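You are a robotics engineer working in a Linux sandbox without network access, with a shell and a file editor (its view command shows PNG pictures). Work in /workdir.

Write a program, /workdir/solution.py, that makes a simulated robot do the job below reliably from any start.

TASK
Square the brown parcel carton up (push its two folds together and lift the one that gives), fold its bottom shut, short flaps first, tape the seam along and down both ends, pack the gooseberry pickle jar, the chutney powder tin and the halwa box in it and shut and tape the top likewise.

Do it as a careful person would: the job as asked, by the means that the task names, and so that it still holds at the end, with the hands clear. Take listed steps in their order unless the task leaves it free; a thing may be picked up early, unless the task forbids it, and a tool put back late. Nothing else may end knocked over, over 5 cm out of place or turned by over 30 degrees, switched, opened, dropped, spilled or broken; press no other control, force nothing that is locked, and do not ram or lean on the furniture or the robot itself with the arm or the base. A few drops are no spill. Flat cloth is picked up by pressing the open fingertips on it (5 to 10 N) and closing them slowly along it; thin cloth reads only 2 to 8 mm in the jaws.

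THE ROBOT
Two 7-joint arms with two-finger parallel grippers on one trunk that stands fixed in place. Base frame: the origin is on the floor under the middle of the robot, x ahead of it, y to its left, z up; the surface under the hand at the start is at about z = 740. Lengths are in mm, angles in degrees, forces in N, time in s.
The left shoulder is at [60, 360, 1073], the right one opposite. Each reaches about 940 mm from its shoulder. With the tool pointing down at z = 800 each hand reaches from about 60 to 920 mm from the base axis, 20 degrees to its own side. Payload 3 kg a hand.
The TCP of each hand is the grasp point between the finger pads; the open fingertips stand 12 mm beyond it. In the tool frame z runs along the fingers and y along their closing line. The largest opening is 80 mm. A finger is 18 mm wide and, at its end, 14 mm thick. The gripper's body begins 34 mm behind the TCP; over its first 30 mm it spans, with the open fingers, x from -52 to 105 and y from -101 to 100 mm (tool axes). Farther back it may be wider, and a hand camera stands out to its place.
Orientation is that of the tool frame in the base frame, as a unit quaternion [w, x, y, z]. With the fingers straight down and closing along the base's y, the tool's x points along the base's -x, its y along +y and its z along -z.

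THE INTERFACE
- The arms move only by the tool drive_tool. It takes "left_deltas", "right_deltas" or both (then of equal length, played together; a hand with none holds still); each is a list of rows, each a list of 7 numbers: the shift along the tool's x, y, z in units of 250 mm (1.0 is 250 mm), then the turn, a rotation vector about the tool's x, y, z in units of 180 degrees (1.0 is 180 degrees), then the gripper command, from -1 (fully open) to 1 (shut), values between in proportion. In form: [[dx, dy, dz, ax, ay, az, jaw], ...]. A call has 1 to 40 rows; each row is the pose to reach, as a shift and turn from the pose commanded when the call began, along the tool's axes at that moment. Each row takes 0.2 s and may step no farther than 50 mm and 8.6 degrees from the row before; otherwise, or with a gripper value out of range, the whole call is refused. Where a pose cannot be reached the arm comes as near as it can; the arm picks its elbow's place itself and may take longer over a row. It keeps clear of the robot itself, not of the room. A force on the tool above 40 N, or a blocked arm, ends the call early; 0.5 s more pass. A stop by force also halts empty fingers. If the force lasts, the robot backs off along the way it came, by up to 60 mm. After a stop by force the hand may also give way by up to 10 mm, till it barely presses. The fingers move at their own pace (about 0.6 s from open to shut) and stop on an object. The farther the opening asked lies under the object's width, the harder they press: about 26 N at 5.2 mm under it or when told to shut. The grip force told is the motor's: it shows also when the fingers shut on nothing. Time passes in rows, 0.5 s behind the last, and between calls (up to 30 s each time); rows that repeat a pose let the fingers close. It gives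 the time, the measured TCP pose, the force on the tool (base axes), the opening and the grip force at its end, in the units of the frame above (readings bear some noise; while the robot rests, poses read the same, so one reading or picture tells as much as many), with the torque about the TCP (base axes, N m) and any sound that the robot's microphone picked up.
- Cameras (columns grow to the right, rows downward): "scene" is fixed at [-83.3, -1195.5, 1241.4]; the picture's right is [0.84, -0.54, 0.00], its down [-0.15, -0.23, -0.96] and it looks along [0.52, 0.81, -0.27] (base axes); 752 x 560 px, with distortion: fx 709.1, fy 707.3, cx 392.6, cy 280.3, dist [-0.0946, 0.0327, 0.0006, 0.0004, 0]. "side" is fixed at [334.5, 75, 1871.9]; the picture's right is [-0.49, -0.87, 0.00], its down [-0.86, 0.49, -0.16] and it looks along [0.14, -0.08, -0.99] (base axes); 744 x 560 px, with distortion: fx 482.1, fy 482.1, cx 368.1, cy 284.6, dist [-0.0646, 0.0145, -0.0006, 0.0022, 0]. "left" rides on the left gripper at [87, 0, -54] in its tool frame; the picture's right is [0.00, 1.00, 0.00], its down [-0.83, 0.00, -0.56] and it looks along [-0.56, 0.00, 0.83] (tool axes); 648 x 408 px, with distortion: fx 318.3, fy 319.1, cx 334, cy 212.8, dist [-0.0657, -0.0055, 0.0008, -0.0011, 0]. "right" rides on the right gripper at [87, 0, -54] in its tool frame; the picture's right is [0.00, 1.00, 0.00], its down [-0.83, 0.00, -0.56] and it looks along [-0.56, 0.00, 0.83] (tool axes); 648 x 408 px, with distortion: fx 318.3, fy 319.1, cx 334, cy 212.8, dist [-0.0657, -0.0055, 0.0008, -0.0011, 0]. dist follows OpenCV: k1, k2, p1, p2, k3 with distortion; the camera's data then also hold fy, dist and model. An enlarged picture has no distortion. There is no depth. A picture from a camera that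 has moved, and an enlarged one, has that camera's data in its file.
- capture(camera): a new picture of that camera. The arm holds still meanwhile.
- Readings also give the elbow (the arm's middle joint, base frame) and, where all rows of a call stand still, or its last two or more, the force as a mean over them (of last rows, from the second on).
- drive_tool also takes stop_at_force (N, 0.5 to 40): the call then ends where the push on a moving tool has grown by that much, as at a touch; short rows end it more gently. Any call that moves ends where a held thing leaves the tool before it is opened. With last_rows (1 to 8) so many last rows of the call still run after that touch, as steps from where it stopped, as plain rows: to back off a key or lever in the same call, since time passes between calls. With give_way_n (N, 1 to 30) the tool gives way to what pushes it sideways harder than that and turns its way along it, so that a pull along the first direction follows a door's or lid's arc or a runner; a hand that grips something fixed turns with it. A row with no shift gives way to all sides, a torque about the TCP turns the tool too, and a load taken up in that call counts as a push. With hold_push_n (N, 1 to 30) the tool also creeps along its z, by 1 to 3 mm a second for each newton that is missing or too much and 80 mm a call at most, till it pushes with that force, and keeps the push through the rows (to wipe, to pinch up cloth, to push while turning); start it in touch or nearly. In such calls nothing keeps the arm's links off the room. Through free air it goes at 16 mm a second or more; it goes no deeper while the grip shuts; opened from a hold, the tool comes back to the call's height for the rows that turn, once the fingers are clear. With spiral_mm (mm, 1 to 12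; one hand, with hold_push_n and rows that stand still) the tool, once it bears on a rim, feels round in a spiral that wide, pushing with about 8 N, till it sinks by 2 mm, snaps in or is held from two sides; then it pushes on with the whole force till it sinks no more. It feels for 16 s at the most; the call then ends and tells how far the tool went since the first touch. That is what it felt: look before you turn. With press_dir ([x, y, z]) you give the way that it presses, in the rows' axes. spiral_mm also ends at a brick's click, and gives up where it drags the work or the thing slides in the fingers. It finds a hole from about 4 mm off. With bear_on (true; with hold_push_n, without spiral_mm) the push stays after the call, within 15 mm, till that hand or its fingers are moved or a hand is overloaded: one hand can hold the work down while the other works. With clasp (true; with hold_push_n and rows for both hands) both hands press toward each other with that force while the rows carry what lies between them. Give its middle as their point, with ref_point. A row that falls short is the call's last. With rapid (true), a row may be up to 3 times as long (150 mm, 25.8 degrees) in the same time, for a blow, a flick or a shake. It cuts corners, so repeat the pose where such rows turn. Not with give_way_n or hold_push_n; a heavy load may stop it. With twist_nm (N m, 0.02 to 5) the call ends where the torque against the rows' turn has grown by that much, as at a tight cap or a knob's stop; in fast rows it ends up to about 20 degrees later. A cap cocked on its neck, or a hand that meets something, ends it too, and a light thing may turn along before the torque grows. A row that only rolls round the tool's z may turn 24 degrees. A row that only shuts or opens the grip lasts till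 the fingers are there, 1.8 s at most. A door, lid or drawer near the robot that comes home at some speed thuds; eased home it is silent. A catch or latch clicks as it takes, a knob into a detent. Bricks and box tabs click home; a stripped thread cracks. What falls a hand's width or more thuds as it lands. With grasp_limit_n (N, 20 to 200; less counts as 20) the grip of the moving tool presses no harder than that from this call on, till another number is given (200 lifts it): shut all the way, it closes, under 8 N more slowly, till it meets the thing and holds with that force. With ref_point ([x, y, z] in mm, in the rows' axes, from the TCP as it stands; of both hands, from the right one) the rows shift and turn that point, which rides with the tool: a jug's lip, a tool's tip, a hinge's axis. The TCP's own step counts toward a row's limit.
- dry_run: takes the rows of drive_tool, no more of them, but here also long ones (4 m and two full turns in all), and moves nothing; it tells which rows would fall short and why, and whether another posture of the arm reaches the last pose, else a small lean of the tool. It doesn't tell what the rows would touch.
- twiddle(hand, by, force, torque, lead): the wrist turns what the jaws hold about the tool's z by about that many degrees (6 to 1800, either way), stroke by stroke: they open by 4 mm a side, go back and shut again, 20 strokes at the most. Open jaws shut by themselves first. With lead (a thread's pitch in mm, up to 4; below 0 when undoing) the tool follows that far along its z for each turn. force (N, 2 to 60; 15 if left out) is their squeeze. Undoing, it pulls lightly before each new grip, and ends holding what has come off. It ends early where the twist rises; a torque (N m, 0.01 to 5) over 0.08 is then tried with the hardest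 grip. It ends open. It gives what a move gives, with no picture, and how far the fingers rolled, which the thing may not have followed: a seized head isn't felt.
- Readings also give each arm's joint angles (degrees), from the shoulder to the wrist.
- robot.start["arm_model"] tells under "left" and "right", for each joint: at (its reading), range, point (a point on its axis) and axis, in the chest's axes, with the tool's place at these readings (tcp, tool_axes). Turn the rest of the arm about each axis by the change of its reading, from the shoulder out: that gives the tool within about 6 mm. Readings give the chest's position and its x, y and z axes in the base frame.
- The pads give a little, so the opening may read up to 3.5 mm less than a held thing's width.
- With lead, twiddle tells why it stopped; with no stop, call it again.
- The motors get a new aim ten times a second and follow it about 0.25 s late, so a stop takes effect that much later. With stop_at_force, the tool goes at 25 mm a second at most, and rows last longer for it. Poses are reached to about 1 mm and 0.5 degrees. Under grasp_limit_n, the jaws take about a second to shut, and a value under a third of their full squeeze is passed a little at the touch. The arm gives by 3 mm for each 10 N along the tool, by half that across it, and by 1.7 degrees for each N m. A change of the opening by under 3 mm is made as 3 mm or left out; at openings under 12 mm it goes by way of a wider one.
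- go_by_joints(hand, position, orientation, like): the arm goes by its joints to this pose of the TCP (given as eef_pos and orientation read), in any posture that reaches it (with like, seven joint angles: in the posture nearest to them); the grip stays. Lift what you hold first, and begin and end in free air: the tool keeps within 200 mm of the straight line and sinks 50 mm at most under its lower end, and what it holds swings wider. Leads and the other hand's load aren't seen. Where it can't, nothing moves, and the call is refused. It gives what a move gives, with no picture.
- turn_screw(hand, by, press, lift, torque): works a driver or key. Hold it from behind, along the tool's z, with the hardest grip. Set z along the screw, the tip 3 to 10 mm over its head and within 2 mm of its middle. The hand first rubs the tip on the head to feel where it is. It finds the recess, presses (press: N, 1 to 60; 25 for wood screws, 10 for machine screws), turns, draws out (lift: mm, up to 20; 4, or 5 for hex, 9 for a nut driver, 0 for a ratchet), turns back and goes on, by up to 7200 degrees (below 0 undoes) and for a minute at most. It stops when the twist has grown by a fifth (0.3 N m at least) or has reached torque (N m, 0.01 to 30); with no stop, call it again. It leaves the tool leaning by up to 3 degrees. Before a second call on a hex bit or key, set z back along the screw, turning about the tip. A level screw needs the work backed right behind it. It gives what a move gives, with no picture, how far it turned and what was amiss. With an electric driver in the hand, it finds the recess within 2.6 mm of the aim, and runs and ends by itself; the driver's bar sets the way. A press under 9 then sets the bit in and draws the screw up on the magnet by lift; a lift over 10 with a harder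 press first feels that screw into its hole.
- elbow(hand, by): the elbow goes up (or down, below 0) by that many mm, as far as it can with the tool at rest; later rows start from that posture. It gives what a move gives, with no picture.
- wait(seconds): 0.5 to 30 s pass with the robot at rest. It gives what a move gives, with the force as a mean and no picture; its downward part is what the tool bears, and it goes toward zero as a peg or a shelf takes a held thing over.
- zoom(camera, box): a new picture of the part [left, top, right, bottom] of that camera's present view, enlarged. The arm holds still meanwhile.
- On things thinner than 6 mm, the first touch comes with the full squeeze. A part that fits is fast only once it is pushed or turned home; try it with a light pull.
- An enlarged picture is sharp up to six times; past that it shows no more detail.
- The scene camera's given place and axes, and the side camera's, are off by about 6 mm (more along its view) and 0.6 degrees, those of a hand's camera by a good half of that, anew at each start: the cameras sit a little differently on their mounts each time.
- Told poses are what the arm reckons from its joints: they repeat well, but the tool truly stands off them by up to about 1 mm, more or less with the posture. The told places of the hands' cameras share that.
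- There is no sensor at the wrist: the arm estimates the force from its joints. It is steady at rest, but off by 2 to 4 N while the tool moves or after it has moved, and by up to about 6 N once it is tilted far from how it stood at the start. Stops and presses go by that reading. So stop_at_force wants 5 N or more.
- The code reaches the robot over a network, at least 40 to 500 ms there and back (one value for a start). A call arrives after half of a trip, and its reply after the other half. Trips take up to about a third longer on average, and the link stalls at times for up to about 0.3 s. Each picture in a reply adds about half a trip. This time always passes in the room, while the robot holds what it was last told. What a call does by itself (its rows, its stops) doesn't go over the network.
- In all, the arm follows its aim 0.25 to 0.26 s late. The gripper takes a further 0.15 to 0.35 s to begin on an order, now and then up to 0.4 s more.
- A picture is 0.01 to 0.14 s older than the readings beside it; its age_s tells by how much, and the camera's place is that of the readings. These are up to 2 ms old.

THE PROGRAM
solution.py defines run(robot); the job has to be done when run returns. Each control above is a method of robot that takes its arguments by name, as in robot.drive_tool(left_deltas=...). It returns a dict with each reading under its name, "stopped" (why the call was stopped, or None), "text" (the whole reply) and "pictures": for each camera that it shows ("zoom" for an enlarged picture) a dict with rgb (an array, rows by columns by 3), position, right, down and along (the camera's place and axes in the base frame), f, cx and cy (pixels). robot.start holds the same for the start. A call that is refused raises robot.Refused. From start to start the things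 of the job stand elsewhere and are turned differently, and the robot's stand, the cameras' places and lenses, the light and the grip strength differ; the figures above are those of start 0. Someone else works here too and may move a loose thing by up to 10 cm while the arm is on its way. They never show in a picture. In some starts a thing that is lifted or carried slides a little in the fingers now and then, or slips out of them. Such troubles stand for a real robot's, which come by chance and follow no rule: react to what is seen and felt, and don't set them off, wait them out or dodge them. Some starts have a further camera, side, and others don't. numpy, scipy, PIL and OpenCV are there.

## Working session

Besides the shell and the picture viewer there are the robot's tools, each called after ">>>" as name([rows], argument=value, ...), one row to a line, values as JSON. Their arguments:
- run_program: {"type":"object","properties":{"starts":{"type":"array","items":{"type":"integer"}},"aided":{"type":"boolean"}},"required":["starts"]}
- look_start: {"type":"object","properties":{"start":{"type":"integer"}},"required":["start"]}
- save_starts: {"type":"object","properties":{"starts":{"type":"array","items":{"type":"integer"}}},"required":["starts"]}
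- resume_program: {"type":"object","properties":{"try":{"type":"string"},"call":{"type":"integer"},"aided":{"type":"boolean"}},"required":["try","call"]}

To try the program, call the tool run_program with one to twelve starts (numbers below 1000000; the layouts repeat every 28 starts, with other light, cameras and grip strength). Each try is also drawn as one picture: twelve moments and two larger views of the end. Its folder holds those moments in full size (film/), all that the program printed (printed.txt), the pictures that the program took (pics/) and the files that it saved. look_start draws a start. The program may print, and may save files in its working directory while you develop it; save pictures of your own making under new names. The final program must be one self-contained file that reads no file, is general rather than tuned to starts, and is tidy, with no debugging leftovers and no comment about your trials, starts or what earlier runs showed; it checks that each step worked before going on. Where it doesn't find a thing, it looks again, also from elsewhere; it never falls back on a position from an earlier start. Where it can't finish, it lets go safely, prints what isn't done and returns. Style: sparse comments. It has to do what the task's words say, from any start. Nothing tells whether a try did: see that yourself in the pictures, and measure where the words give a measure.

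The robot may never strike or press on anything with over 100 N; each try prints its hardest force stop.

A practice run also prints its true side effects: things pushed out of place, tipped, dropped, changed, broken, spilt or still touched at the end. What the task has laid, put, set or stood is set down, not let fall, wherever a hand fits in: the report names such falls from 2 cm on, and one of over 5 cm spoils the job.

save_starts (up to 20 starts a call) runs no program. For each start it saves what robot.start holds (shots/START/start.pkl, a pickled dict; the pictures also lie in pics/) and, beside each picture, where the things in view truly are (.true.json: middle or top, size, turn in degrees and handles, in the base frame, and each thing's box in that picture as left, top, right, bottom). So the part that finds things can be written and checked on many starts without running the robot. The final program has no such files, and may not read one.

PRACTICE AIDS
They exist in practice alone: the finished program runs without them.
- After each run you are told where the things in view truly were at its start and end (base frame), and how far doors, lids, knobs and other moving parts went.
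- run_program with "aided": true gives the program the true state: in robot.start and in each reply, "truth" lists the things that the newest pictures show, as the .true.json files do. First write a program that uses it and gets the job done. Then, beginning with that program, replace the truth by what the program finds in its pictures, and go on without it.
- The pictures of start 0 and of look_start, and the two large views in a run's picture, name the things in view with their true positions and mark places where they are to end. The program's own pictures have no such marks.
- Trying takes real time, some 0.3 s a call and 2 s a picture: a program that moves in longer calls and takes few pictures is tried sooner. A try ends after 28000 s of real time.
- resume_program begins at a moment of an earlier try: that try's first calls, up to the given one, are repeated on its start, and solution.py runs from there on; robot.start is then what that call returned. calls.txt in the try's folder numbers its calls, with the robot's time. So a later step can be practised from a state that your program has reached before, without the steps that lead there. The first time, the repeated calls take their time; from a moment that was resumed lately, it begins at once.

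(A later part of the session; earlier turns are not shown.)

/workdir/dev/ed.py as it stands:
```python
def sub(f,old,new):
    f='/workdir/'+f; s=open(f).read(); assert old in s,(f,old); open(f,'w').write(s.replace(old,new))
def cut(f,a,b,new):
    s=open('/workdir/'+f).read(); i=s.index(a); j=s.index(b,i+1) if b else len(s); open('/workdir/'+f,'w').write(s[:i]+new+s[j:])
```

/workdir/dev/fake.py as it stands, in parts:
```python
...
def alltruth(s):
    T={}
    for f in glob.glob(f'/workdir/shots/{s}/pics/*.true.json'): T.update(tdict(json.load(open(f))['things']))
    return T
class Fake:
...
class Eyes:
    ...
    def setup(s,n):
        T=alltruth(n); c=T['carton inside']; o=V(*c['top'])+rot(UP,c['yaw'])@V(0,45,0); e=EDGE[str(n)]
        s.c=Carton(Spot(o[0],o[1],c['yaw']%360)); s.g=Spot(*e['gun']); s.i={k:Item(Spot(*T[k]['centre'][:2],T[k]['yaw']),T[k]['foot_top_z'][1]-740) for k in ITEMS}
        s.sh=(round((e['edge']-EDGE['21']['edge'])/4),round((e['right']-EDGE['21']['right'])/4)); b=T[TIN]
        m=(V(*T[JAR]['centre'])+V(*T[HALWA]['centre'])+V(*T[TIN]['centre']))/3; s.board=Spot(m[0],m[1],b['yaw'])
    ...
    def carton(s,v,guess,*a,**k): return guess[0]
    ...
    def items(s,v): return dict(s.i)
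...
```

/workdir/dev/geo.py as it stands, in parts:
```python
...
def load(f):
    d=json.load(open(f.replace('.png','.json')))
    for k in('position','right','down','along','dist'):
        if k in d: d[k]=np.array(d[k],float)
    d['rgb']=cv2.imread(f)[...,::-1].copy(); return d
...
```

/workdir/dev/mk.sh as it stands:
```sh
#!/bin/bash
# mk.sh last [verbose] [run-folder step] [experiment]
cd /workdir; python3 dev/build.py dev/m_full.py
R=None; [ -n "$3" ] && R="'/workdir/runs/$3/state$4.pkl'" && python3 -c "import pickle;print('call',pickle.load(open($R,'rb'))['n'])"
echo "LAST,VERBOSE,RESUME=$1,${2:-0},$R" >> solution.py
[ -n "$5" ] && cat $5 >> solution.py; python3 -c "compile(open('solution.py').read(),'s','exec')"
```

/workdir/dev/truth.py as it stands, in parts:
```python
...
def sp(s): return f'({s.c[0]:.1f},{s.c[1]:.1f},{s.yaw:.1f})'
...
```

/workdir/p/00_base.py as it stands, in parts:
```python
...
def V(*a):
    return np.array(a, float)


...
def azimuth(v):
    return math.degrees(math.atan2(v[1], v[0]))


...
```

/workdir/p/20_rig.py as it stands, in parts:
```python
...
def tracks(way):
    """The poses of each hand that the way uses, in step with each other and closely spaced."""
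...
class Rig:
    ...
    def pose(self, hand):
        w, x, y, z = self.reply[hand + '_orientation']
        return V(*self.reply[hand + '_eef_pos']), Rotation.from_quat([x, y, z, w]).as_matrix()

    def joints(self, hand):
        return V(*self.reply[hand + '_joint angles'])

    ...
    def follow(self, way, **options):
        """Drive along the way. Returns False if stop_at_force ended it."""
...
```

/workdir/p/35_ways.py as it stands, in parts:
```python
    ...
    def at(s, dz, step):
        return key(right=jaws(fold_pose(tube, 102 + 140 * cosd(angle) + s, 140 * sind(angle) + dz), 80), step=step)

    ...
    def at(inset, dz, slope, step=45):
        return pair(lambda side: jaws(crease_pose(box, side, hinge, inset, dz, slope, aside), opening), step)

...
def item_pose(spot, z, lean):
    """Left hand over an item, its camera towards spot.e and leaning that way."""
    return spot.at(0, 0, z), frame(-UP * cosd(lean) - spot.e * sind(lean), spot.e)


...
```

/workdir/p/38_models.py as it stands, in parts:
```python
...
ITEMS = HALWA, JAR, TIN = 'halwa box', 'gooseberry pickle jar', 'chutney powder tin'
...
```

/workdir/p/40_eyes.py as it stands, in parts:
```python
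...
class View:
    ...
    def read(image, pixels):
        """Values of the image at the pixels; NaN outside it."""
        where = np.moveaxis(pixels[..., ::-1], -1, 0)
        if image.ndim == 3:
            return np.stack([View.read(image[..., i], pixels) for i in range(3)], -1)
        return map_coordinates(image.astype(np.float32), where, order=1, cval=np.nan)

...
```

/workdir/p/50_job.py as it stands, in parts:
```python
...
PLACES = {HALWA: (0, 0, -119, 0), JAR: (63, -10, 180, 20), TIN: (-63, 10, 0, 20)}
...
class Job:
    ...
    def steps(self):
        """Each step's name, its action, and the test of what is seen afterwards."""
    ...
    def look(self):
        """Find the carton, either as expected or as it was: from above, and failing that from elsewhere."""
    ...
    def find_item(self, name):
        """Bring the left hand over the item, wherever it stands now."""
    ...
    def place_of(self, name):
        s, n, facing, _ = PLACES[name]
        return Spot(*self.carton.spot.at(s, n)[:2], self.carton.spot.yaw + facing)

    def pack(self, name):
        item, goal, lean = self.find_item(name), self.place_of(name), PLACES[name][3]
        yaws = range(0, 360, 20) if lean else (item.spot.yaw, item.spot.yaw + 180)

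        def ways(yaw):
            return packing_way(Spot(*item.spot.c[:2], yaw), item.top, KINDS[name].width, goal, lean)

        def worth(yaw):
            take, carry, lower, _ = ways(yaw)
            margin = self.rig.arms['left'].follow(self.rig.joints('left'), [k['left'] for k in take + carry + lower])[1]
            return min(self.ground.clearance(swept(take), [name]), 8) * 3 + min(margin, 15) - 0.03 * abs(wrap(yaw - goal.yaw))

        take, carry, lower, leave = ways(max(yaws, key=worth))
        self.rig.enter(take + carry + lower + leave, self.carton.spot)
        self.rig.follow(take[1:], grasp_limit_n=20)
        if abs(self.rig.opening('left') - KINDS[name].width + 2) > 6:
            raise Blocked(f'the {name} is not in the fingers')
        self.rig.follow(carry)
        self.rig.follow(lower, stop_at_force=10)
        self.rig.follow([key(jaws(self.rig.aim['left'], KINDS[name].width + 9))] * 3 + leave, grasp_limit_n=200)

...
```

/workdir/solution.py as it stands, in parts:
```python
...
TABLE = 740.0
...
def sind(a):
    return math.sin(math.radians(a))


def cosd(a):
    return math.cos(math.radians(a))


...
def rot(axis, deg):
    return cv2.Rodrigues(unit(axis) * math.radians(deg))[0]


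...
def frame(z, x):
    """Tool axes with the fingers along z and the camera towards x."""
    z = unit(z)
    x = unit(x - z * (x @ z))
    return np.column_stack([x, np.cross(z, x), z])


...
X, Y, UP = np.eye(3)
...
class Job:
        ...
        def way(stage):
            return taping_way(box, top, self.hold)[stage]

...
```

```bash
cd /workdir && cat dev/fake.py
```

```text
import glob,pickle,json,sys
src=''.join(open(f).read() for f in sorted(glob.glob('/workdir/p/*.py')) if '40_' not in f)
exec(src); exec(open('/workdir/dev/truth.py').read().replace("_log = open('log.txt', 'w')","_log=sys.stdout"))
from multiprocessing import Pool
EDGE=json.load(open('/workdir/dev/edges.json')); G21=pickle.load(open('/workdir/runs/060_start21/state1.pkl','rb'))['job']['ground']['d']
def alltruth(s):
    T={}
    for f in glob.glob(f'/workdir/shots/{s}/pics/*.true.json'): T.update(tdict(json.load(open(f))['things']))
    return T
class Fake:
    class Refused(Exception): pass
    def __init__(s,n):
        s.start=pickle.load(open(f'/workdir/shots/{n}/start.pkl','rb')); s.arms={h:Arm(s.start,h) for h in HANDS}
        s.q={h:V(*s.start[h+'_joint angles']) for h in HANDS}; s.cmd={h:s.arms[h].forward(s.q[h])[:2] for h in HANDS}; s.t=0; s.w=20; s.reset()
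    def reset(s): s.m={h:99 for h in HANDS}; s.g=999; s.c=999; s.j=''; s.jg=999; s.tab=999; s.t0=s.t
    def reply(s):
        r={'stopped':None,'text':'heard: rip, snap','t':s.t}
        for h in HANDS:
            p,R=s.cmd[h]; x,y,z,w=Rotation.from_matrix(R).as_quat()
            r.update({h+'_eef_pos':p,h+'_orientation':[w,x,y,z],h+'_joint angles':s.q[h],h+'_grip_width':s.w,h+'_ft_force':[0,0,0]})
        return r
    def check(s,jump=False):
        B={h:s.job.rig.solid(h,s.q[h]) for h in HANDS}; g=gap(B['left'],B['right'])
        if jump: s.jg=min(s.jg,g)
        elif g<s.g: s.g=g; s.at=f'{s.cmd["left"][0].round()}{s.cmd["right"][0].round()}'
        for h in HANDS: s.c=min(s.c,s.job.ground.clearance(B[h][6:],s.ignore))
    def drive_tool(s,**k):
        base=dict(s.cmd); rows={h:k[h+'_deltas'] for h in HANDS if h+'_deltas' in k}
        for i in range(len(next(iter(rows.values())))):
            for h in rows:
                r=np.array(rows[h][i]); p,R=base[h]; s.cmd[h]=(p+R@r[:3]*250,R@cv2.Rodrigues(r[3:6]*math.pi)[0])
                s.q[h],m=s.arms[h].solve(s.q[h],s.cmd[h],relax=1); s.m[h]=min(s.m[h],m)
            s.t+=.2
            if i%2==0: s.check()
        s.t+=.7; return s.reply()
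    def dry_run(s,**k):
        q=dict(s.q); at=dict(s.cmd); rows={h:k[h+'_deltas'] for h in HANDS if h+'_deltas' in k}; out={}
        for i in range(len(next(iter(rows.values())))):
            for h in rows:
                r=np.array(rows[h][i]); p,R=s.cmd[h]; to=(p+R@r[:3]*250,R@cv2.Rodrigues(r[3:6]*math.pi)[0])
                for pose in between(at[h],to,row_count(at[h],to,45,8)):
                    q[h],m=s.arms[h].solve(q[h],pose,relax=1)
                    if m<.5: A=s.arms[h]; out.setdefault(h,f'{h} hand would fall short {i}j{np.minimum(q[h]-A.low,A.high-q[h]).argmin()+1}')
                at[h]=to
            a,b=[s.arms[h].body(q[h]) for h in HANDS]
            if min(gap(a[:LINKS],b),gap(a,b[:LINKS]))<15: out.setdefault('o',f'other arm {i}')
        if out: s.j+='['+' '.join(v[0]+v.split()[-1] for v in out.values())+']'
        return {'text':' '.join(out.values())}
    def wait(s,seconds): s.t+=seconds; return s.reply()
    def go_by_joints(s,hand,position,orientation,like):
        q0=s.q[hand]; w,x,y,z=orientation; s.j+=hand[0]
        for t in np.linspace(0,1,12): s.q[hand]=q0+(V(*like)-q0)*t; s.check(True)
        s.cmd[hand]=(V(*position),Rotation.from_quat([x,y,z,w]).as_matrix()); s.t+=4; return s.reply()
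class Eyes:
    def __init__(s,rig,ground): s.rig,s.ground=rig,ground
    def setup(s,n):
        T=alltruth(n); c=T['carton inside']; o=V(*c['top'])+rot(UP,c['yaw'])@V(0,45,0); e=EDGE[str(n)]
        s.c=Carton(Spot(o[0],o[1],c['yaw']%360)); s.g=Spot(*e['gun']); s.i={k:Item(Spot(*T[k]['centre'][:2],T[k]['yaw']),T[k]['foot_top_z'][1]-740) for k in ITEMS}
        s.sh=(round((e['edge']-EDGE['21']['edge'])/4),round((e['right']-EDGE['21']['right'])/4)); b=T[TIN]
        m=(V(*T[JAR]['centre'])+V(*T[HALWA]['centre'])+V(*T[TIN]['centre']))/3; s.board=Spot(m[0],m[1],b['yaw'])
    def take(s,hands=HANDS): return [None]*len(hands)
    def hold(s,*a): return None
    def seek_carton(s,*a): return s.c
    def fit_carton(s,v,guess,*a,**k): return guess,1
    def carton(s,v,guess,*a,**k): return guess[0]
    def taped(s,*a): return True
    def inside(s,*a): return True
    def gun(s,v,about,reach,*a,**k): return s.g if reach>200 else about
    def items(s,v): return dict(s.i)
    def item(s,v,name,*a,**k): return s.i[name]
    def map_table(s,v,carton,gun,items):
        from scipy.ndimage import shift
        g=s.ground; mv=lambda f:shift(f,s.sh,order=0,mode='nearest'); g.table=mv(G21['table'])
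        for k in('tall','high'): g.things[k]=G21['things'][k][0],mv(G21['things'][k][1])
        g.mark('gun',58,gun_outlines(gun)); g.mark('low',8,[rectangle(s.board,(-55,55),(-135,135))])
        for name,item in items.items(): g.mark(name,item.top,[KINDS[name].outline(item.spot)])
Job.note=lambda *a:None
def one(n):
    out=[]; r=Fake(n); job=Job(r); r.job=job; job.eyes.setup(n); r.ignore=[]
    global print
    print=lambda *a:None
    for i,(name,step,test) in enumerate(job.steps()):
        if i>LAST: break
        r.step=i; r.reset(); r.w=KINDS[name[9:]].width if 'pack' in name else 20; r.ignore=['gun'] if 'tape' in name else [name[9:]]; t=time.time(); c0=job.carton
        try: step(); job.look()
        except Failed as e: out.append(f'{n}  {name} FAILED {e} {r.j}'); break
        try: test()
        except Failed as e: out.append(f'  {name} FAILED {e}'); break
        if i==1: out.append(f'{n}: flat{sp(c0.spot)} -> {sp(job.carton.spot.moved(-60))} work{sp(job.work)} edge {EDGE[str(n)]["edge"]:.0f}')
        bad=r.j.count('[')>BAD or min(r.m.values())<0 or r.g<(5 if 'long' in name else 12 if 'tape' in name else 30) or r.c<10 or r.jg<30
        if bad or VERB: out.append(f'  {i:2d} {name[:18]:18s} L{r.m["left"]:4.0f} R{r.m["right"]:4.0f} gap{r.g:4.0f} room{r.c:4.0f} jumps {r.j:5s} {r.jg:4.0f}  {r.at if r.g<35 else ""}')
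    return '\n'.join(out)
if __name__=='__main__':
    VERB='-v' in sys.argv; BAD=0 if '-j' in sys.argv else 1; LAST=([int(a[2:]) for a in sys.argv if a.startswith('-l')] or [99])[0]
    N=[int(a) for a in sys.argv[1:] if a.isdigit()] or range(28)
    with Pool(2) as p:
        for o in p.imap(one,N): builtins.print(o,flush=True)
```

```bash
cd /workdir && export OMP_NUM_THREADS=1 && cat > dev/d1.py <<'E'
import sys; sys.argv=['x']
src=open('/workdir/dev/fake.py').read().split("if __name__")[0]; exec(src)
P=builtins.print
n=26; r=Fake(n); job=Job(r); r.job=job; job.eyes.setup(n); r.ignore=[]
print=lambda *a:None
for i,(name,step,test) in enumerate(job.steps()):
    if i==10: break
    step(); job.look(); test()
f0=job.rig.faults
def f(lead,way,tol):
    o=f0(lead,way,tol); P('faults',job.rig.joints('left').round(),[{h:q.round() for h,q in x.items()} for x in o],r.j); 
    if o:
        tr=tracks(lead+way)['left']; qs,m=job.rig.arms['left'].follow(job.rig.joints('left'),[job.rig.pose('left')]+tr)
        if not hasattr(f,'d') or f.d<2:
            f.d=getattr(f,'d',0)+1
            for q,p in list(zip(qs[1:],tr))[::2]: P('    ',q.round(),p[0].round(),round(azimuth(p[1][:,0])))
    return o
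job.rig.faults=f
P(sp(job.items[HALWA].spot),sp(job.carton.spot),job.rig.arms['left'].low,job.rig.arms['left'].high)
try: step()
except Failed as e: P(e)
E
python3 dev/d1.py
```

```text
(810.0,56.0,-80.0) (550.0,-170.0,228.0) [-164.  -99. -164.   27. -164.  -33. -209.] [164.  99. 164. 174. 164. 179. 119.]
faults [-34. -16.  65. 103.  14.  84. -61.] [] [l4j7]ll[r9j7]r[o15]r[o13]lrr[l23j2]l
faults [-129.  -59.  124.   64.   47.   78.    1.] [{'left': array([-67., -50.,  80., 112.,  49.,  83., 100.])}] [l4j7]ll[r9j7]r[o15]r[o13]lrr[l23j2]l[l8j4]
     [-67. -49.  80. 112.  48.  83. 100.] [ 520.   56. 1090.] -80
     [-76. -50.  87. 106.  50.  82.  99.] [ 561.   56. 1073.] -80
     [-96. -54.  99.  91.  54.  82.  98.] [ 644.   56. 1040.] -80
     [-115.  -62.  107.   70.   58.   85.  101.] [ 727.   56. 1006.] -80
     [-142.  -73.  117.   47.   59.   92.  110.] [810.  56. 973.] -80
     [-155.  -83.  126.   27.   54.   93.  119.] [810.  56. 926.] -80
     [-154.  -90.  117.   27.   63.   85.  119.] [810.  56. 833.] -80
     [-155.  -93.  118.   27.   63.   83.  119.] [810.  56. 803.] -80
     [-153.  -88.  114.   27.   66.   88.  119.] [810.  56. 868.] -80
     [-157.  -81.  118.   27.   62.   96.  119.] [810.  56. 960.] -80
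     [-153.  -76.  124.   27.   55.   99.  107.] [ 788.   37. 1005.] -94
     [-125.  -65.  116.   51.   54.   88.   68.] [ 745.   -0. 1005.] -123
     [-115.  -61.  115.   61.   52.   85.   41.] [ 702.  -38. 1005.] -151
     [-107.  -57.  116.   68.   50.   82.   15.] [ 658.  -76. 1005.] -180
     [-101.  -54.  117.   73.   47.   80.   -9.] [ 615. -114. 1005.] 152
     [-96. -52. 119.  75.  45.  78. -33.] [ 572. -151. 1005.] 123
     [-94. -53. 121.  78.  46.  73. -46.] [ 550. -170.  964.] 109
     [-94. -60. 124.  80.  51.  67. -48.] [ 550. -170.  882.] 109
     [-96. -66. 128.  79.  55.  62. -49.] [ 550. -170.  807.] 109
     [-93. -59. 121.  80.  52.  70. -48.] [ 550. -170.  906.] 109
     [-92. -54. 116.  75.  48.  79. -46.] [ 550. -170. 1005.] 109
faults [ 114.   48. -100.  112.   48.   82.  101.] [{'left': array([ 113.,   50., -100.,  112.,   49.,   83.,  100.])}] [l4j7]ll[r9j7]r[o15]r[o13]lrr[l23j2]l[l8j4]lll[l8j7]
     [ 113.   49. -100.  112.   49.   83.  100.] [ 520.   56. 1090.] -80
     [103.  50. -94. 106.  50.  82.  99.] [ 561.   56. 1073.] -80
     [ 84.  54. -81.  91.  53.  82.  98.] [ 644.   56. 1040.] -80
     [ 65.  61. -72.  70.  57.  85. 101.] [ 727.   56. 1006.] -80
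     [ 23.  80. -55.  27.  56.  98. 119.] [810.  56. 973.] -80
     [ 25.  83. -52.  27.  52.  93. 119.] [810.  56. 926.] -80
     [ 28.  89. -61.  27.  61.  85. 118.] [810.  56. 833.] -80
     [ 43.  85. -63.  40.  66.  77. 108.] [810.  56. 803.] -80
     [ 41.  82. -67.  47.  67.  84. 109.] [810.  56. 868.] -80
     [ 39.  73. -63.  47.  59.  90. 110.] [810.  56. 960.] -80
     [ 27.  76. -52.  27.  51.  99. 108.] [ 788.   37. 1005.] -94
     [ 54.  62. -59.  51.  50.  87.  69.] [ 745.   -0. 1005.] -123
     [ 63.  57. -58.  62.  46.  82.  43.] [ 702.  -38. 1005.] -151
     [ 70.  53. -56.  69.  42.  79.  18.] [ 658.  -76. 1005.] -180
     [ 75.  49. -53.  73.  38.  76.  -6.] [ 615. -114. 1005.] 152
     [ 78.  46. -49.  76.  34.  74. -28.] [ 572. -151. 1005.] 123
     [ 79.  46. -46.  79.  34.  68. -41.] [ 550. -170.  964.] 109
     [ 78.  52. -42.  82.  37.  61. -42.] [ 550. -170.  882.] 109
     [ 76.  59. -38.  80.  40.  55. -44.] [ 550. -170.  807.] 109
     [ 78.  50. -43.  81.  36.  63. -42.] [ 550. -170.  906.] 109
     [ 79.  44. -46.  77.  32.  72. -39.] [ 550. -170. 1005.] 109
faults [ 114.   48. -100.  112.   48.   82.  101.] [{'left': array([ 113.,   50., -100.,  112.,   49.,   83.,  100.])}] [l4j7]ll[r9j7]r[o15]r[o13]lrr[l23j2]l[l8j4]lll[l8j7][l8j7]
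faults [ 114.   48. -100.  112.   48.   82.  101.] [{'left': array([ 113.,   50., -100.,  112.,   49.,   83.,  100.])}] [l4j7]ll[r9j7]r[o15]r[o13]lrr[l23j2]l[l8j4]lll[l8j7][l8j7][l8j7]
faults [ 114.   48. -100.  112.   48.   82.  101.] [{'left': array([ 113.,   50., -100.,  112.,   49.,   83.,  100.])}] [l4j7]ll[r9j7]r[o15]r[o13]lrr[l23j2]l[l8j4]lll[l8j7][l8j7][l8j7][l8j7]
faults [ 114.   48. -100.  112.   48.   82.  101.] [{'left': array([ 113.,   50., -100.,  112.,   49.,   83.,  100.])}] [l4j7]ll[r9j7]r[o15]r[o13]lrr[l23j2]l[l8j4]lll[l8j7][l8j7][l8j7][l8j7][l8j7]
no posture suits the work
```

```bash
cd /workdir && export OMP_NUM_THREADS=1 && python3 - <<'E'
exec(open('dev/ed.py').read())
sub('p/50_job.py',"""            margin = self.rig.arms['left'].follow(self.rig.joints('left'), [k['left'] for k in take + carry + lower])[1]
""","""            margin = arm.follow(arm.zero, [k['left'] for k in take + carry + lower])[1]
""")
sub('p/50_job.py',"""        item, goal, lean = self.find_item(name), self.place_of(name), PLACES[name][3]
""","""        item, goal, lean, arm = self.find_item(name), self.place_of(name), PLACES[name][3], self.rig.arms['left']
""")
E
python3 -c "
import pickle
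for n in (0,5,26):
    s=pickle.load(open(f'shots/{n}/start.pkl','rb')); print(s['arm_model']['left']['at'], s['left_joint angles'])"
time python3 dev/fake.py 26 19 13 20
```

```text
[-0.36, -27.02, 3.99, 158.91, 2.43, 48.08, 1.66] [-0.4, -27.0, 4.0, 158.9, 2.4, 48.1, 1.7]
[7.66, -4.09, 4.08, 133.98, 0.4, 50.13, 11.46] [7.7, -4.1, 4.1, 134.0, 0.4, 50.1, 11.5]
[18.85, -5.81, 4.85, 125.52, 0.56, 60.29, 23.38] [18.8, -5.8, 4.8, 125.5, 0.6, 60.3, 23.4]
26: flat(690.0,-160.0,270.0) -> (530.0,-170.0,270.0) work(550.0,-170.0,228.0) edge 484
   7 turn the carton ov L  24 R  13 gap  69 room   4 jumps [l23j2]l  177  
26  pack the halwa box FAILED no posture suits the work [l8j4][l8j4][l8j4][l8j4][l8j4][l8j4]
19: flat(697.2,-31.6,259.0) -> (620.0,-20.0,262.0) work(590.0,-110.0,226.0) edge 508
   6 tape the bottom    L  28 R  19 gap  11 room  27 jumps        999  [ 541. -160.  921.][ 675.  -22. 1047.]
  15 tape the top       L  27 R  22 gap  17 room  55 jumps [o14]l[o14]l[o14]rr  270  [ 541. -160.  877.][ 644.  -54. 1033.]
13: flat(657.1,-116.6,297.0) -> (620.0,-80.0,262.0) work(570.0,-140.0,227.0) edge 444
  11 pack the gooseberr L  29 R  53 gap 137 room   8 jumps        999  
20: flat(648.4,-151.2,299.0) -> (620.0,-100.0,270.0) work(580.0,-110.0,226.5) edge 448
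real	0m49.179s
user	1m32.342s
sys	0m0.116s
```

```bash
cd /workdir && export OMP_NUM_THREADS=1 && python3 dev/d1.py | head -30; cat > /tmp/a.py <<'E'
import sys; sys.argv=['x']
src=open('/workdir/dev/fake.py').read().split("if __name__")[0]; exec(src)
P=builtins.print
for n in range(28):
    T=alltruth(n); P(n,[ (V(*T[k]['centre'][:2]).round().tolist(),round(T[k]['yaw'])) for k in ITEMS], [round(np.hypot(*(V(*T[k]['centre'][:2])-V(60,360)))) for k in ITEMS])
E
python3 /tmp/a.py
```

```text
(810.0,56.0,-80.0) (550.0,-170.0,228.0) [-164.  -99. -164.   27. -164.  -33. -209.] [164.  99. 164. 174. 164. 179. 119.]
faults [-34. -16.  65. 103.  14.  84. -61.] [] [l4j7]ll[r9j7]r[o15]r[o13]lrr[l23j2]l
faults [-129.  -59.  124.   64.   47.   78.    1.] [{'left': array([-58., -11.,  88., 116.,  12.,  65., -55.])}] [l4j7]ll[r9j7]r[o15]r[o13]lrr[l23j2]l[l8j4]
     [-58. -11.  88. 116.  12.  65. -55.] [ 520.   56. 1090.] 100
     [-84. -17. 110. 109.  18.  66. -61.] [ 561.   56. 1073.] 100
     [-105.  -34.  120.   94.   31.   70.  -71.] [ 644.   56. 1040.] 100
     [-122.  -50.  127.   72.   39.   77.  -73.] [ 727.   56. 1006.] 100
     [-150.  -75.  133.   27.   45.   93.  -63.] [810.  56. 973.] 100
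     [-147.  -76.  131.   27.   47.   87.  -65.] [810.  56. 926.] 100
     [-154.  -90.  123.   27.   57.   85.  -60.] [810.  56. 833.] 100
     [-155.  -93.  124.   27.   56.   83.  -60.] [810.  56. 803.] 100
     [-139.  -81.  115.   36.   65.   83.  -71.] [810.  56. 868.] 100
     [-137.  -72.  116.   38.   59.   89.  -71.] [810.  56. 960.] 100
     [-135.  -68.  119.   38.   54.   91.  -66.] [ 773.   24. 1005.] 101
     [-114.  -61.  114.   62.   53.   85.  -64.] [ 699.  -41. 1005.] 104
     [-101.  -59.  111.   71.   53.   83.  -57.] [ 624. -105. 1005.] 106
     [-90. -58. 110.  75.  54.  82. -48.] [ 550. -170. 1005.] 109
     [-90. -63. 113.  79.  58.  75. -50.] [ 550. -170.  923.] 109
     [-91. -69. 117.  79.  62.  69. -51.] [ 550. -170.  844.] 109
     [-91. -68. 116.  79.  62.  70. -51.] [ 550. -170.  857.] 109
     [-90. -62. 111.  78.  57.  78. -50.] [ 550. -170.  956.] 109
faults [-129.  -59.  124.   64.   47.   78.    1.] [{'left': array([-58., -11.,  88., 116.,  12.,  65., -55.])}] [l4j7]ll[r9j7]r[o15]r[o13]lrr[l23j2]l[l8j4][l8j4]
     [-58. -11.  88. 116.  12.  65. -55.] [ 520.   56. 1090.] 100
     [-84. -17. 110. 109.  18.  66. -61.] [ 561.   56. 1073.] 100
     [-105.  -34.  120.   94.   31.   70.  -71.] [ 644.   56. 1040.] 100
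     [-122.  -50.  127.   72.   39.   77.  -73.] [ 727.   56. 1006.] 100
     [-150.  -75.  133.   27.   45.   93.  -63.] [810.  56. 973.] 100
     [-147.  -76.  131.   27.   47.   87.  -65.] [810.  56. 926.] 100
     [-154.  -90.  123.   27.   57.   85.  -60.] [810.  56. 833.] 100
     [-155.  -93.  124.   27.   56.   83.  -60.] [810.  56. 803.] 100
0 [([600.0, 188.0], -154), ([520.0, 349.0], -154), ([560.0, 269.0], -154)] [567, 460, 508]
1 [([598.0, 186.0], -1), ([596.0, 6.0], -1), ([597.0, 96.0], -1)] [565, 642, 598]
2 [([728.0, 187.0], -39), ([614.0, 47.0], -39), ([671.0, 117.0], -39)] [690, 636, 658]
3 [([588.0, 192.0], -62), ([429.0, 109.0], -62), ([508.0, 151.0], -62)] [554, 446, 494]
4 [([593.0, 295.0], -36), ([487.0, 149.0], -36), ([540.0, 222.0], -36)] [537, 476, 499]
5 [([615.0, 147.0], -165), ([569.0, 321.0], -165), ([592.0, 234.0], -165)] [594, 510, 547]
6 [([444.0, 52.0], 139), ([562.0, 189.0], 139), ([503.0, 121.0], 139)] [492, 530, 503]
7 [([563.0, 213.0], 73), ([736.0, 161.0], 73), ([650.0, 187.0], 73)] [524, 705, 615]
8 [([717.0, 278.0], -79), ([541.0, 244.0], -79), ([629.0, 261.0], -79)] [662, 495, 578]
9 [([494.0, 190.0], 81), ([672.0, 163.0], 81), ([583.0, 177.0], 81)] [466, 643, 554]
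10 [([768.0, 160.0], -98), ([590.0, 184.0], -98), ([679.0, 172.0], -98)] [736, 558, 647]
11 [([734.0, 156.0], -140), ([619.0, 295.0], -140), ([677.0, 226.0], -140)] [704, 563, 631]
12 [([508.0, 118.0], 38), ([618.0, -25.0], 38), ([563.0, 47.0], 38)] [509, 678, 592]
13 [([675.0, 211.0], -59), ([521.0, 119.0], -59), ([598.0, 165.0], -59)] [633, 520, 572]
14 [([603.0, 97.0], -85), ([423.0, 83.0], -85), ([513.0, 90.0], -86)] [603, 457, 527]
15 [([518.0, 331.0], 3), ([528.0, 151.0], 3), ([523.0, 241.0], 3)] [459, 513, 478]
16 [([700.0, 111.0], -119), ([543.0, 198.0], -119), ([621.0, 155.0], -119)] [687, 509, 597]
17 [([546.0, 130.0], 75), ([719.0, 83.0], 75), ([633.0, 107.0], 75)] [538, 715, 626]
18 [([700.0, 141.0], -125), ([552.0, 243.0], -125), ([626.0, 192.0], -125)] [676, 506, 590]
19 [([773.0, 376.0], 13), ([813.0, 200.0], 13), ([793.0, 288.0], 13)] [713, 770, 737]
20 [([570.0, 225.0], 76), ([745.0, 182.0], 76), ([658.0, 204.0], 76)] [528, 708, 618]
21 [([452.0, 341.0], 59), ([606.0, 249.0], 59), ([529.0, 295.0], 59)] [392, 557, 473]
22 [([575.0, 69.0], -168), ([537.0, 245.0], -168), ([556.0, 157.0], -168)] [592, 491, 536]
23 [([538.0, 61.0], -157), ([466.0, 227.0], -157), ([502.0, 144.0], -157)] [564, 427, 492]
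24 [([566.0, 93.0], 158), ([632.0, 260.0], 158), ([599.0, 177.0], 158)] [572, 581, 569]
25 [([653.0, 117.0], 106), ([827.0, 166.0], 106), ([740.0, 141.0], 106)] [641, 791, 714]
26 [([810.0, 56.0], -80), ([632.0, 26.0], -80), ([721.0, 41.0], -81)] [809, 662, 734]
27 [([520.0, 224.0], 104), ([694.0, 268.0], 104), ([607.0, 246.0], 104)] [480, 641, 559]
```

```bash
cd /workdir && export OMP_NUM_THREADS=1 && python3 - <<'E'
exec(open('dev/ed.py').read())
sub('p/35_ways.py','''    """Left hand over an item, its camera towards spot.e and leaning that way."""
    return spot.at(0, 0, z), frame(-UP * cosd(lean) - spot.e * sind(lean), spot.e)
''','''    """Left hand over an item, its camera towards spot.e and leaning that way; at full stretch it also leans back."""
    away = spot.c - V(60, 360, TABLE)
    back = np.interp(np.linalg.norm(away) - 4 * lean, [770, 850], [0, 20])
    return spot.at(0, 0, z), rot(np.cross(away, UP), back) @ frame(-UP * cosd(lean) - spot.e * sind(lean), spot.e)
''')
E
python3 dev/fake.py 26 25; dev/mk.sh 99 0; echo "NOTES=0" >> solution.py
```

```text
26: flat(690.0,-160.0,270.0) -> (530.0,-170.0,270.0) work(550.0,-170.0,228.0) edge 484
   7 turn the carton ov L  24 R  13 gap  69 room   4 jumps [l23j2]l  177  
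  10 pack the halwa box L  14 R  50 gap  66 room   6 jumps        999  
25: flat(637.9,-185.6,273.0) -> (590.0,-110.0,270.0) work(580.0,-120.0,226.5) edge 440
1863 lines
```

>>> run_program(starts=[56,57,59,60,61,62,63,68,69,77,81,82], aided=true)

```text
start 56: the program ran to its end; ended at 760 s after 325 calls; force stops 2, the hardest at 40 N; side effects: none; picture: runs/097_start56/film.png
truly, at the start (base frame, mm): brown parcel carton middle [439.0, -9.0, 742.0], turned -83.0 degrees; gooseberry pickle jar middle [520.0, 349.0, 782.0], turned -154.0 degrees; brown parcel carton inside top [394.0, -14.0, 813.0], turned -83.0 degrees; chutney powder tin middle [560.0, 269.0, 783.0], turned -154.0 degrees; halwa box middle [600.0, 188.0, 778.0], turned -154.0 degrees; brown parcel carton back top flap middle [542.0, -137.0, 751.0], turned to 0.0 degrees (shut 90.0, open 0.0); brown parcel carton right top flap middle [542.0, -167.0, 744.0], turned to -0.0 degrees (shut 90.0, open 0.0); carton leaflet middle [834.0, -346.0, 873.0], turned -101.0 degrees; food board middle [560.0, 269.0, 744.0], turned -154.0 degrees; blue tape gun middle [518.0, -354.0, 769.0], turned 17.0 degrees; brown parcel carton back wall middle [456.0, -147.0, 751.0], turned to 178.0 degrees (shut 90.0, open 0.0); brown parcel carton right wall middle [460.0, -178.0, 744.0], turned to 2.0 degrees (shut 90.0, open 0.0); brown parcel carton front top flap middle [524.0, 2.0, 742.0], turned to 0.0 degrees (shut 90.0, open 0.0); brown parcel carton left top flap middle [517.0, 32.0, 748.0], turned to 0.0 degrees (shut 90.0, open 0.0); yellow school t-shirt middle [829.0, 70.0, 775.0], its own corners (two of the hem, then the upper outer ends) [[748.0, 75.0, 742.0], [824.0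, 93.0, 741.0], [845.0, -28.0, 741.0], [768.0, 143.0, 743.0]], the middle of its top edge [921.0, 17.0, 742.0], 17% lying open; brown parcel carton right bottom flap middle [378.0, -188.0, 744.0], turned to -0.0 degrees (shut 90.0, open 0.0)
truly, at the end (base frame, mm): brown parcel carton middle [573.0, -157.0, 792.0], turned -127.0 degrees; gooseberry pickle jar middle [466.0, -158.0, 781.0], turned -160.0 degrees; brown parcel carton inside top [516.0, -114.0, 748.0], turned -127.0 degrees; chutney powder tin middle [559.0, -73.0, 782.0], turned -160.0 degrees; halwa box middle [510.0, -113.0, 777.0], turned -66.0 degrees; brown parcel carton right top flap middle [473.0, -168.0, 839.0], turned to 90.0 degrees (shut 90.0, open 0.0); brown parcel carton left top flap middle [555.0, -65.0, 839.0], turned to 90.0 degrees (shut 90.0, open 0.0); brown parcel carton right wall middle [453.0, -198.0, 792.0], turned to 87.2 degrees (shut 90.0, open 0.0); brown parcel carton left wall middle [575.0, -35.0, 792.0], turned to 87.2 degrees (shut 90.0, open 0.0); brown parcel carton back top flap middle [483.0, -97.0, 843.0], turned to 90.3 degrees (shut 90.0, open 0.0); brown parcel carton front top flap middle [545.0, -136.0, 843.0], turned to 90.3 degrees (shut 90.0, open 0.0); blue tape gun middle [519.0, -355.0, 769.0], turned 17.0 degrees; yellow school t-shirt middle [829.0, 70.0, 775.0], its own corners (two of the hem, then the upper outer ends) [[748.0, 75.0, 742.0], [824.0, 93.0, 741.0], [845.0, -28.0, 741.0], [768.0, 143.0, 743.0]], the middle of its top edge [921.0, 17.0, 742.0], 17% lying open; brown parcel carton right bottom flap middle [473.0, -168.0, 745.0], turned to 89.7 degrees (shut 90.0, open 0.0); brown parcel carton left bottom flap middle [555.0, -65.0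, 745.0], turned to 89.7 degrees (shut 90.0, open 0.0); brown parcel carton back wall middle [455.0, -76.0, 792.0], turned to 92.8 degrees (shut 90.0, open 0.0)
truly, parts that move: brown parcel carton back top flap turns from 90 (shut) to 0 (open) degrees: 0 at the start, -75.5 to 90.3 on the way, 90.3 at the end; brown parcel carton right top flap turns from 90 (shut) to 0 (open) degrees: -0 at the start, -0 to 105.9 on the way, 90 at the end; brown parcel carton back wall turns from 90 (shut) to 0 (open) degrees: 178 at the start, 92.5 to 178 on the way, 92.8 at the end; brown parcel carton right wall turns from 90 (shut) to 0 (open) degrees: 2 at the start, 2 to 87.5 on the way, 87.2 at the end; brown parcel carton front top flap turns from 90 (shut) to 0 (open) degrees: 0 at the start, -72.8 to 90.3 on the way, 90.3 at the end; brown parcel carton left top flap turns from 90 (shut) to 0 (open) degrees: 0 at the start, -0.7 to 106.3 on the way, 90 at the end; brown parcel carton right bottom flap turns from 90 (shut) to 0 (open) degrees: -0 at the start, -0 to 105.1 on the way, 89.7 at the end; brown parcel carton back bottom flap turns from 90 (shut) to 0 (open) degrees: 0 at the start, -4.3 to 90.3 on the way, 90 at the end
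solution.py:1735: RuntimeWarning: Mean of empty slice.
  R=Rotation.align_vectors(Q-Q.mean(0),P-P.mean(0))[0].as_matrix()
  ret = ret.dtype.type(ret / rcount)

start 57: the program ran to its end; ended at 1228 s after 595 calls; force stops 3, the hardest at 51 N; side effects: none; picture: runs/097_start57/film.png
truly, at the start (base frame, mm): brown parcel carton middle [392.0, -189.0, 742.0], turned -93.0 degrees; gooseberry pickle jar middle [596.0, 6.0, 782.0], turned -1.0 degrees; brown parcel carton inside top [347.0, -187.0, 813.0], turned -93.0 degrees; chutney powder tin middle [597.0, 96.0, 783.0], turned -1.0 degrees; halwa box middle [598.0, 186.0, 778.0], turned -1.0 degrees; brown parcel carton back top flap middle [472.0, -332.0, 751.0], turned to 0.0 degrees (shut 90.0, open 0.0); brown parcel carton right top flap middle [466.0, -362.0, 744.0], turned to -0.0 degrees (shut 90.0, open 0.0); blue tape gun middle [460.0, -538.0, 769.0], turned 10.0 degrees; brown parcel carton back wall middle [385.0, -328.0, 751.0], turned to 178.0 degrees (shut 90.0, open 0.0); brown parcel carton right wall middle [384.0, -359.0, 744.0], turned to 2.0 degrees (shut 90.0, open 0.0); carton leaflet middle [758.0, -527.0, 873.0], turned -97.0 degrees; brown parcel carton front top flap middle [478.0, -192.0, 742.0], turned to 0.0 degrees (shut 90.0, open 0.0); brown parcel carton right bottom flap middle [302.0, -355.0, 744.0], turned to -0.0 degrees (shut 90.0, open 0.0); brown parcel carton back bottom flap middle [299.0, -324.0, 751.0], turned to 0.0 degrees (shut 90.0, open 0.0); brown parcel carton left top flap middle [475.0, -162.0, 748.0], turned to 0.0 degrees (shut 90.0, open 0.0); food board middle [597.0, 96.0, 744.0], turned -1.0 degrees
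truly, at the end (base frame, mm): brown parcel carton middle [536.0, -195.0, 792.0], turned 174.0 degrees; gooseberry pickle jar middle [480.0, -116.0, 781.0], turned -108.0 degrees; brown parcel carton inside top [543.0, -123.0, 748.0], turned 174.0 degrees; chutney powder tin middle [605.0, -142.0, 782.0], turned -93.0 degrees; halwa box middle [534.0, -129.0, 777.0], turned -124.0 degrees; brown parcel carton back top flap middle [544.0, -52.0, 879.0], turned to 1.0 degrees (shut 90.0, open 0.0); brown parcel carton front top flap middle [534.0, -217.0, 871.0], turned to -38.4 degrees (shut 90.0, open 0.0); brown parcel carton right top flap middle [469.0, -115.0, 858.0], turned to 58.2 degrees (shut 90.0, open 0.0); brown parcel carton left top flap middle [610.0, -131.0, 856.0], turned to 62.5 degrees (shut 90.0, open 0.0); brown parcel carton back wall middle [544.0, -51.0, 792.0], turned to 92.7 degrees (shut 90.0, open 0.0); brown parcel carton right wall middle [439.0, -113.0, 792.0], turned to 87.3 degrees (shut 90.0, open 0.0); food board middle [645.0, 90.0, 744.0], turned 19.0 degrees; brown parcel carton right bottom flap middle [474.0, -115.0, 745.0], turned to 89.7 degrees (shut 90.0, open 0.0); brown parcel carton left wall middle [641.0, -133.0, 792.0], turned to 87.3 degrees (shut 90.0, open 0.0); brown parcel carton front bottom flap middle [539.0, -159.0, 742.0], turned to 90.0 degrees (shut 90.0, open 0.0); brown parcel carton back bottom flap middle [540.0, -87.0, 742.0], turned to 90.0 degrees (shut 90.0, open 0.0)
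truly, parts that move: brown parcel carton back top flap turns from 90 (shut) to 0 (open) degrees: 0 at the start, -73.4 to 90.3 on the way, 1 at the end; brown parcel carton right top flap turns from 90 (shut) to 0 (open) degrees: -0 at the start, -0 to 103.3 on the way, 58.2 at the end; brown parcel carton back wall turns from 90 (shut) to 0 (open) degrees: 178 at the start, 92.2 to 178 on the way, 92.7 at the end; brown parcel carton right wall turns from 90 (shut) to 0 (open) degrees: 2 at the start, 2 to 87.9 on the way, 87.3 at the end; brown parcel carton front top flap turns from 90 (shut) to 0 (open) degrees: 0 at the start, -82.3 to 90.4 on the way, -38.4 at the end; brown parcel carton right bottom flap turns from 90 (shut) to 0 (open) degrees: -0 at the start, -0 to 104.8 on the way, 89.7 at the end; brown parcel carton back bottom flap turns from 90 (shut) to 0 (open) degrees: 0 at the start, -5.1 to 90 on the way, 90 at the end; brown parcel carton left top flap turns from 90 (shut) to 0 (open) degrees: 0 at the start, 0 to 104.3 on the way, 62.5 at the end

start 59: the program ran to its end; ended at 773 s after 299 calls; force stops 0; side effects: none; picture: runs/097_start59/film.png
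truly, at the start (base frame, mm): brown parcel carton middle [571.0, -185.0, 742.0], turned -31.0 degrees; gooseberry pickle jar middle [429.0, 109.0, 782.0], turned -62.0 degrees; brown parcel carton inside top [548.0, -223.0, 813.0], turned -31.0 degrees; chutney powder tin middle [508.0, 151.0, 783.0], turned -62.0 degrees; halwa box middle [588.0, 192.0, 778.0], turned -62.0 degrees; food board middle [508.0, 151.0, 744.0], turned -62.0 degrees; brown parcel carton left bottom flap middle [503.0, -240.0, 748.0], turned to 0.0 degrees (shut 90.0, open 0.0); brown parcel carton front bottom flap middle [526.0, -259.0, 742.0], turned to 0.0 degrees (shut 90.0, open 0.0); blue tape gun middle [568.0, -503.0, 769.0], turned 22.0 degrees; brown parcel carton back bottom flap middle [646.0, -332.0, 751.0], turned to 0.0 degrees (shut 90.0, open 0.0); brown parcel carton left wall middle [546.0, -170.0, 748.0], turned to 2.0 degrees (shut 90.0, open 0.0); brown parcel carton back wall middle [691.0, -258.0, 751.0], turned to 178.0 degrees (shut 90.0, open 0.0); brown parcel carton left top flap middle [588.0, -99.0, 748.0], turned to 0.0 degrees (shut 90.0, open 0.0); brown parcel carton front top flap middle [616.0, -112.0, 742.0], turned to 0.0 degrees (shut 90.0, open 0.0); brown parcel carton back top flap middle [736.0, -184.0, 751.0], turned to 0.0 degrees (shut 90.0, open 0.0); yellow school t-shirt middle [879.0, -80.0, 775.0], its own corners (two of the hem, then the upper outer ends) [[798.0, -75.0, 742.0], [874.0, -57.0, 741.0], [895.0, -178.0, 741.0], [818.0, -7.0, 743.0]], the middle of its top edge [971.0, -133.0, 742.0], 17% lying open
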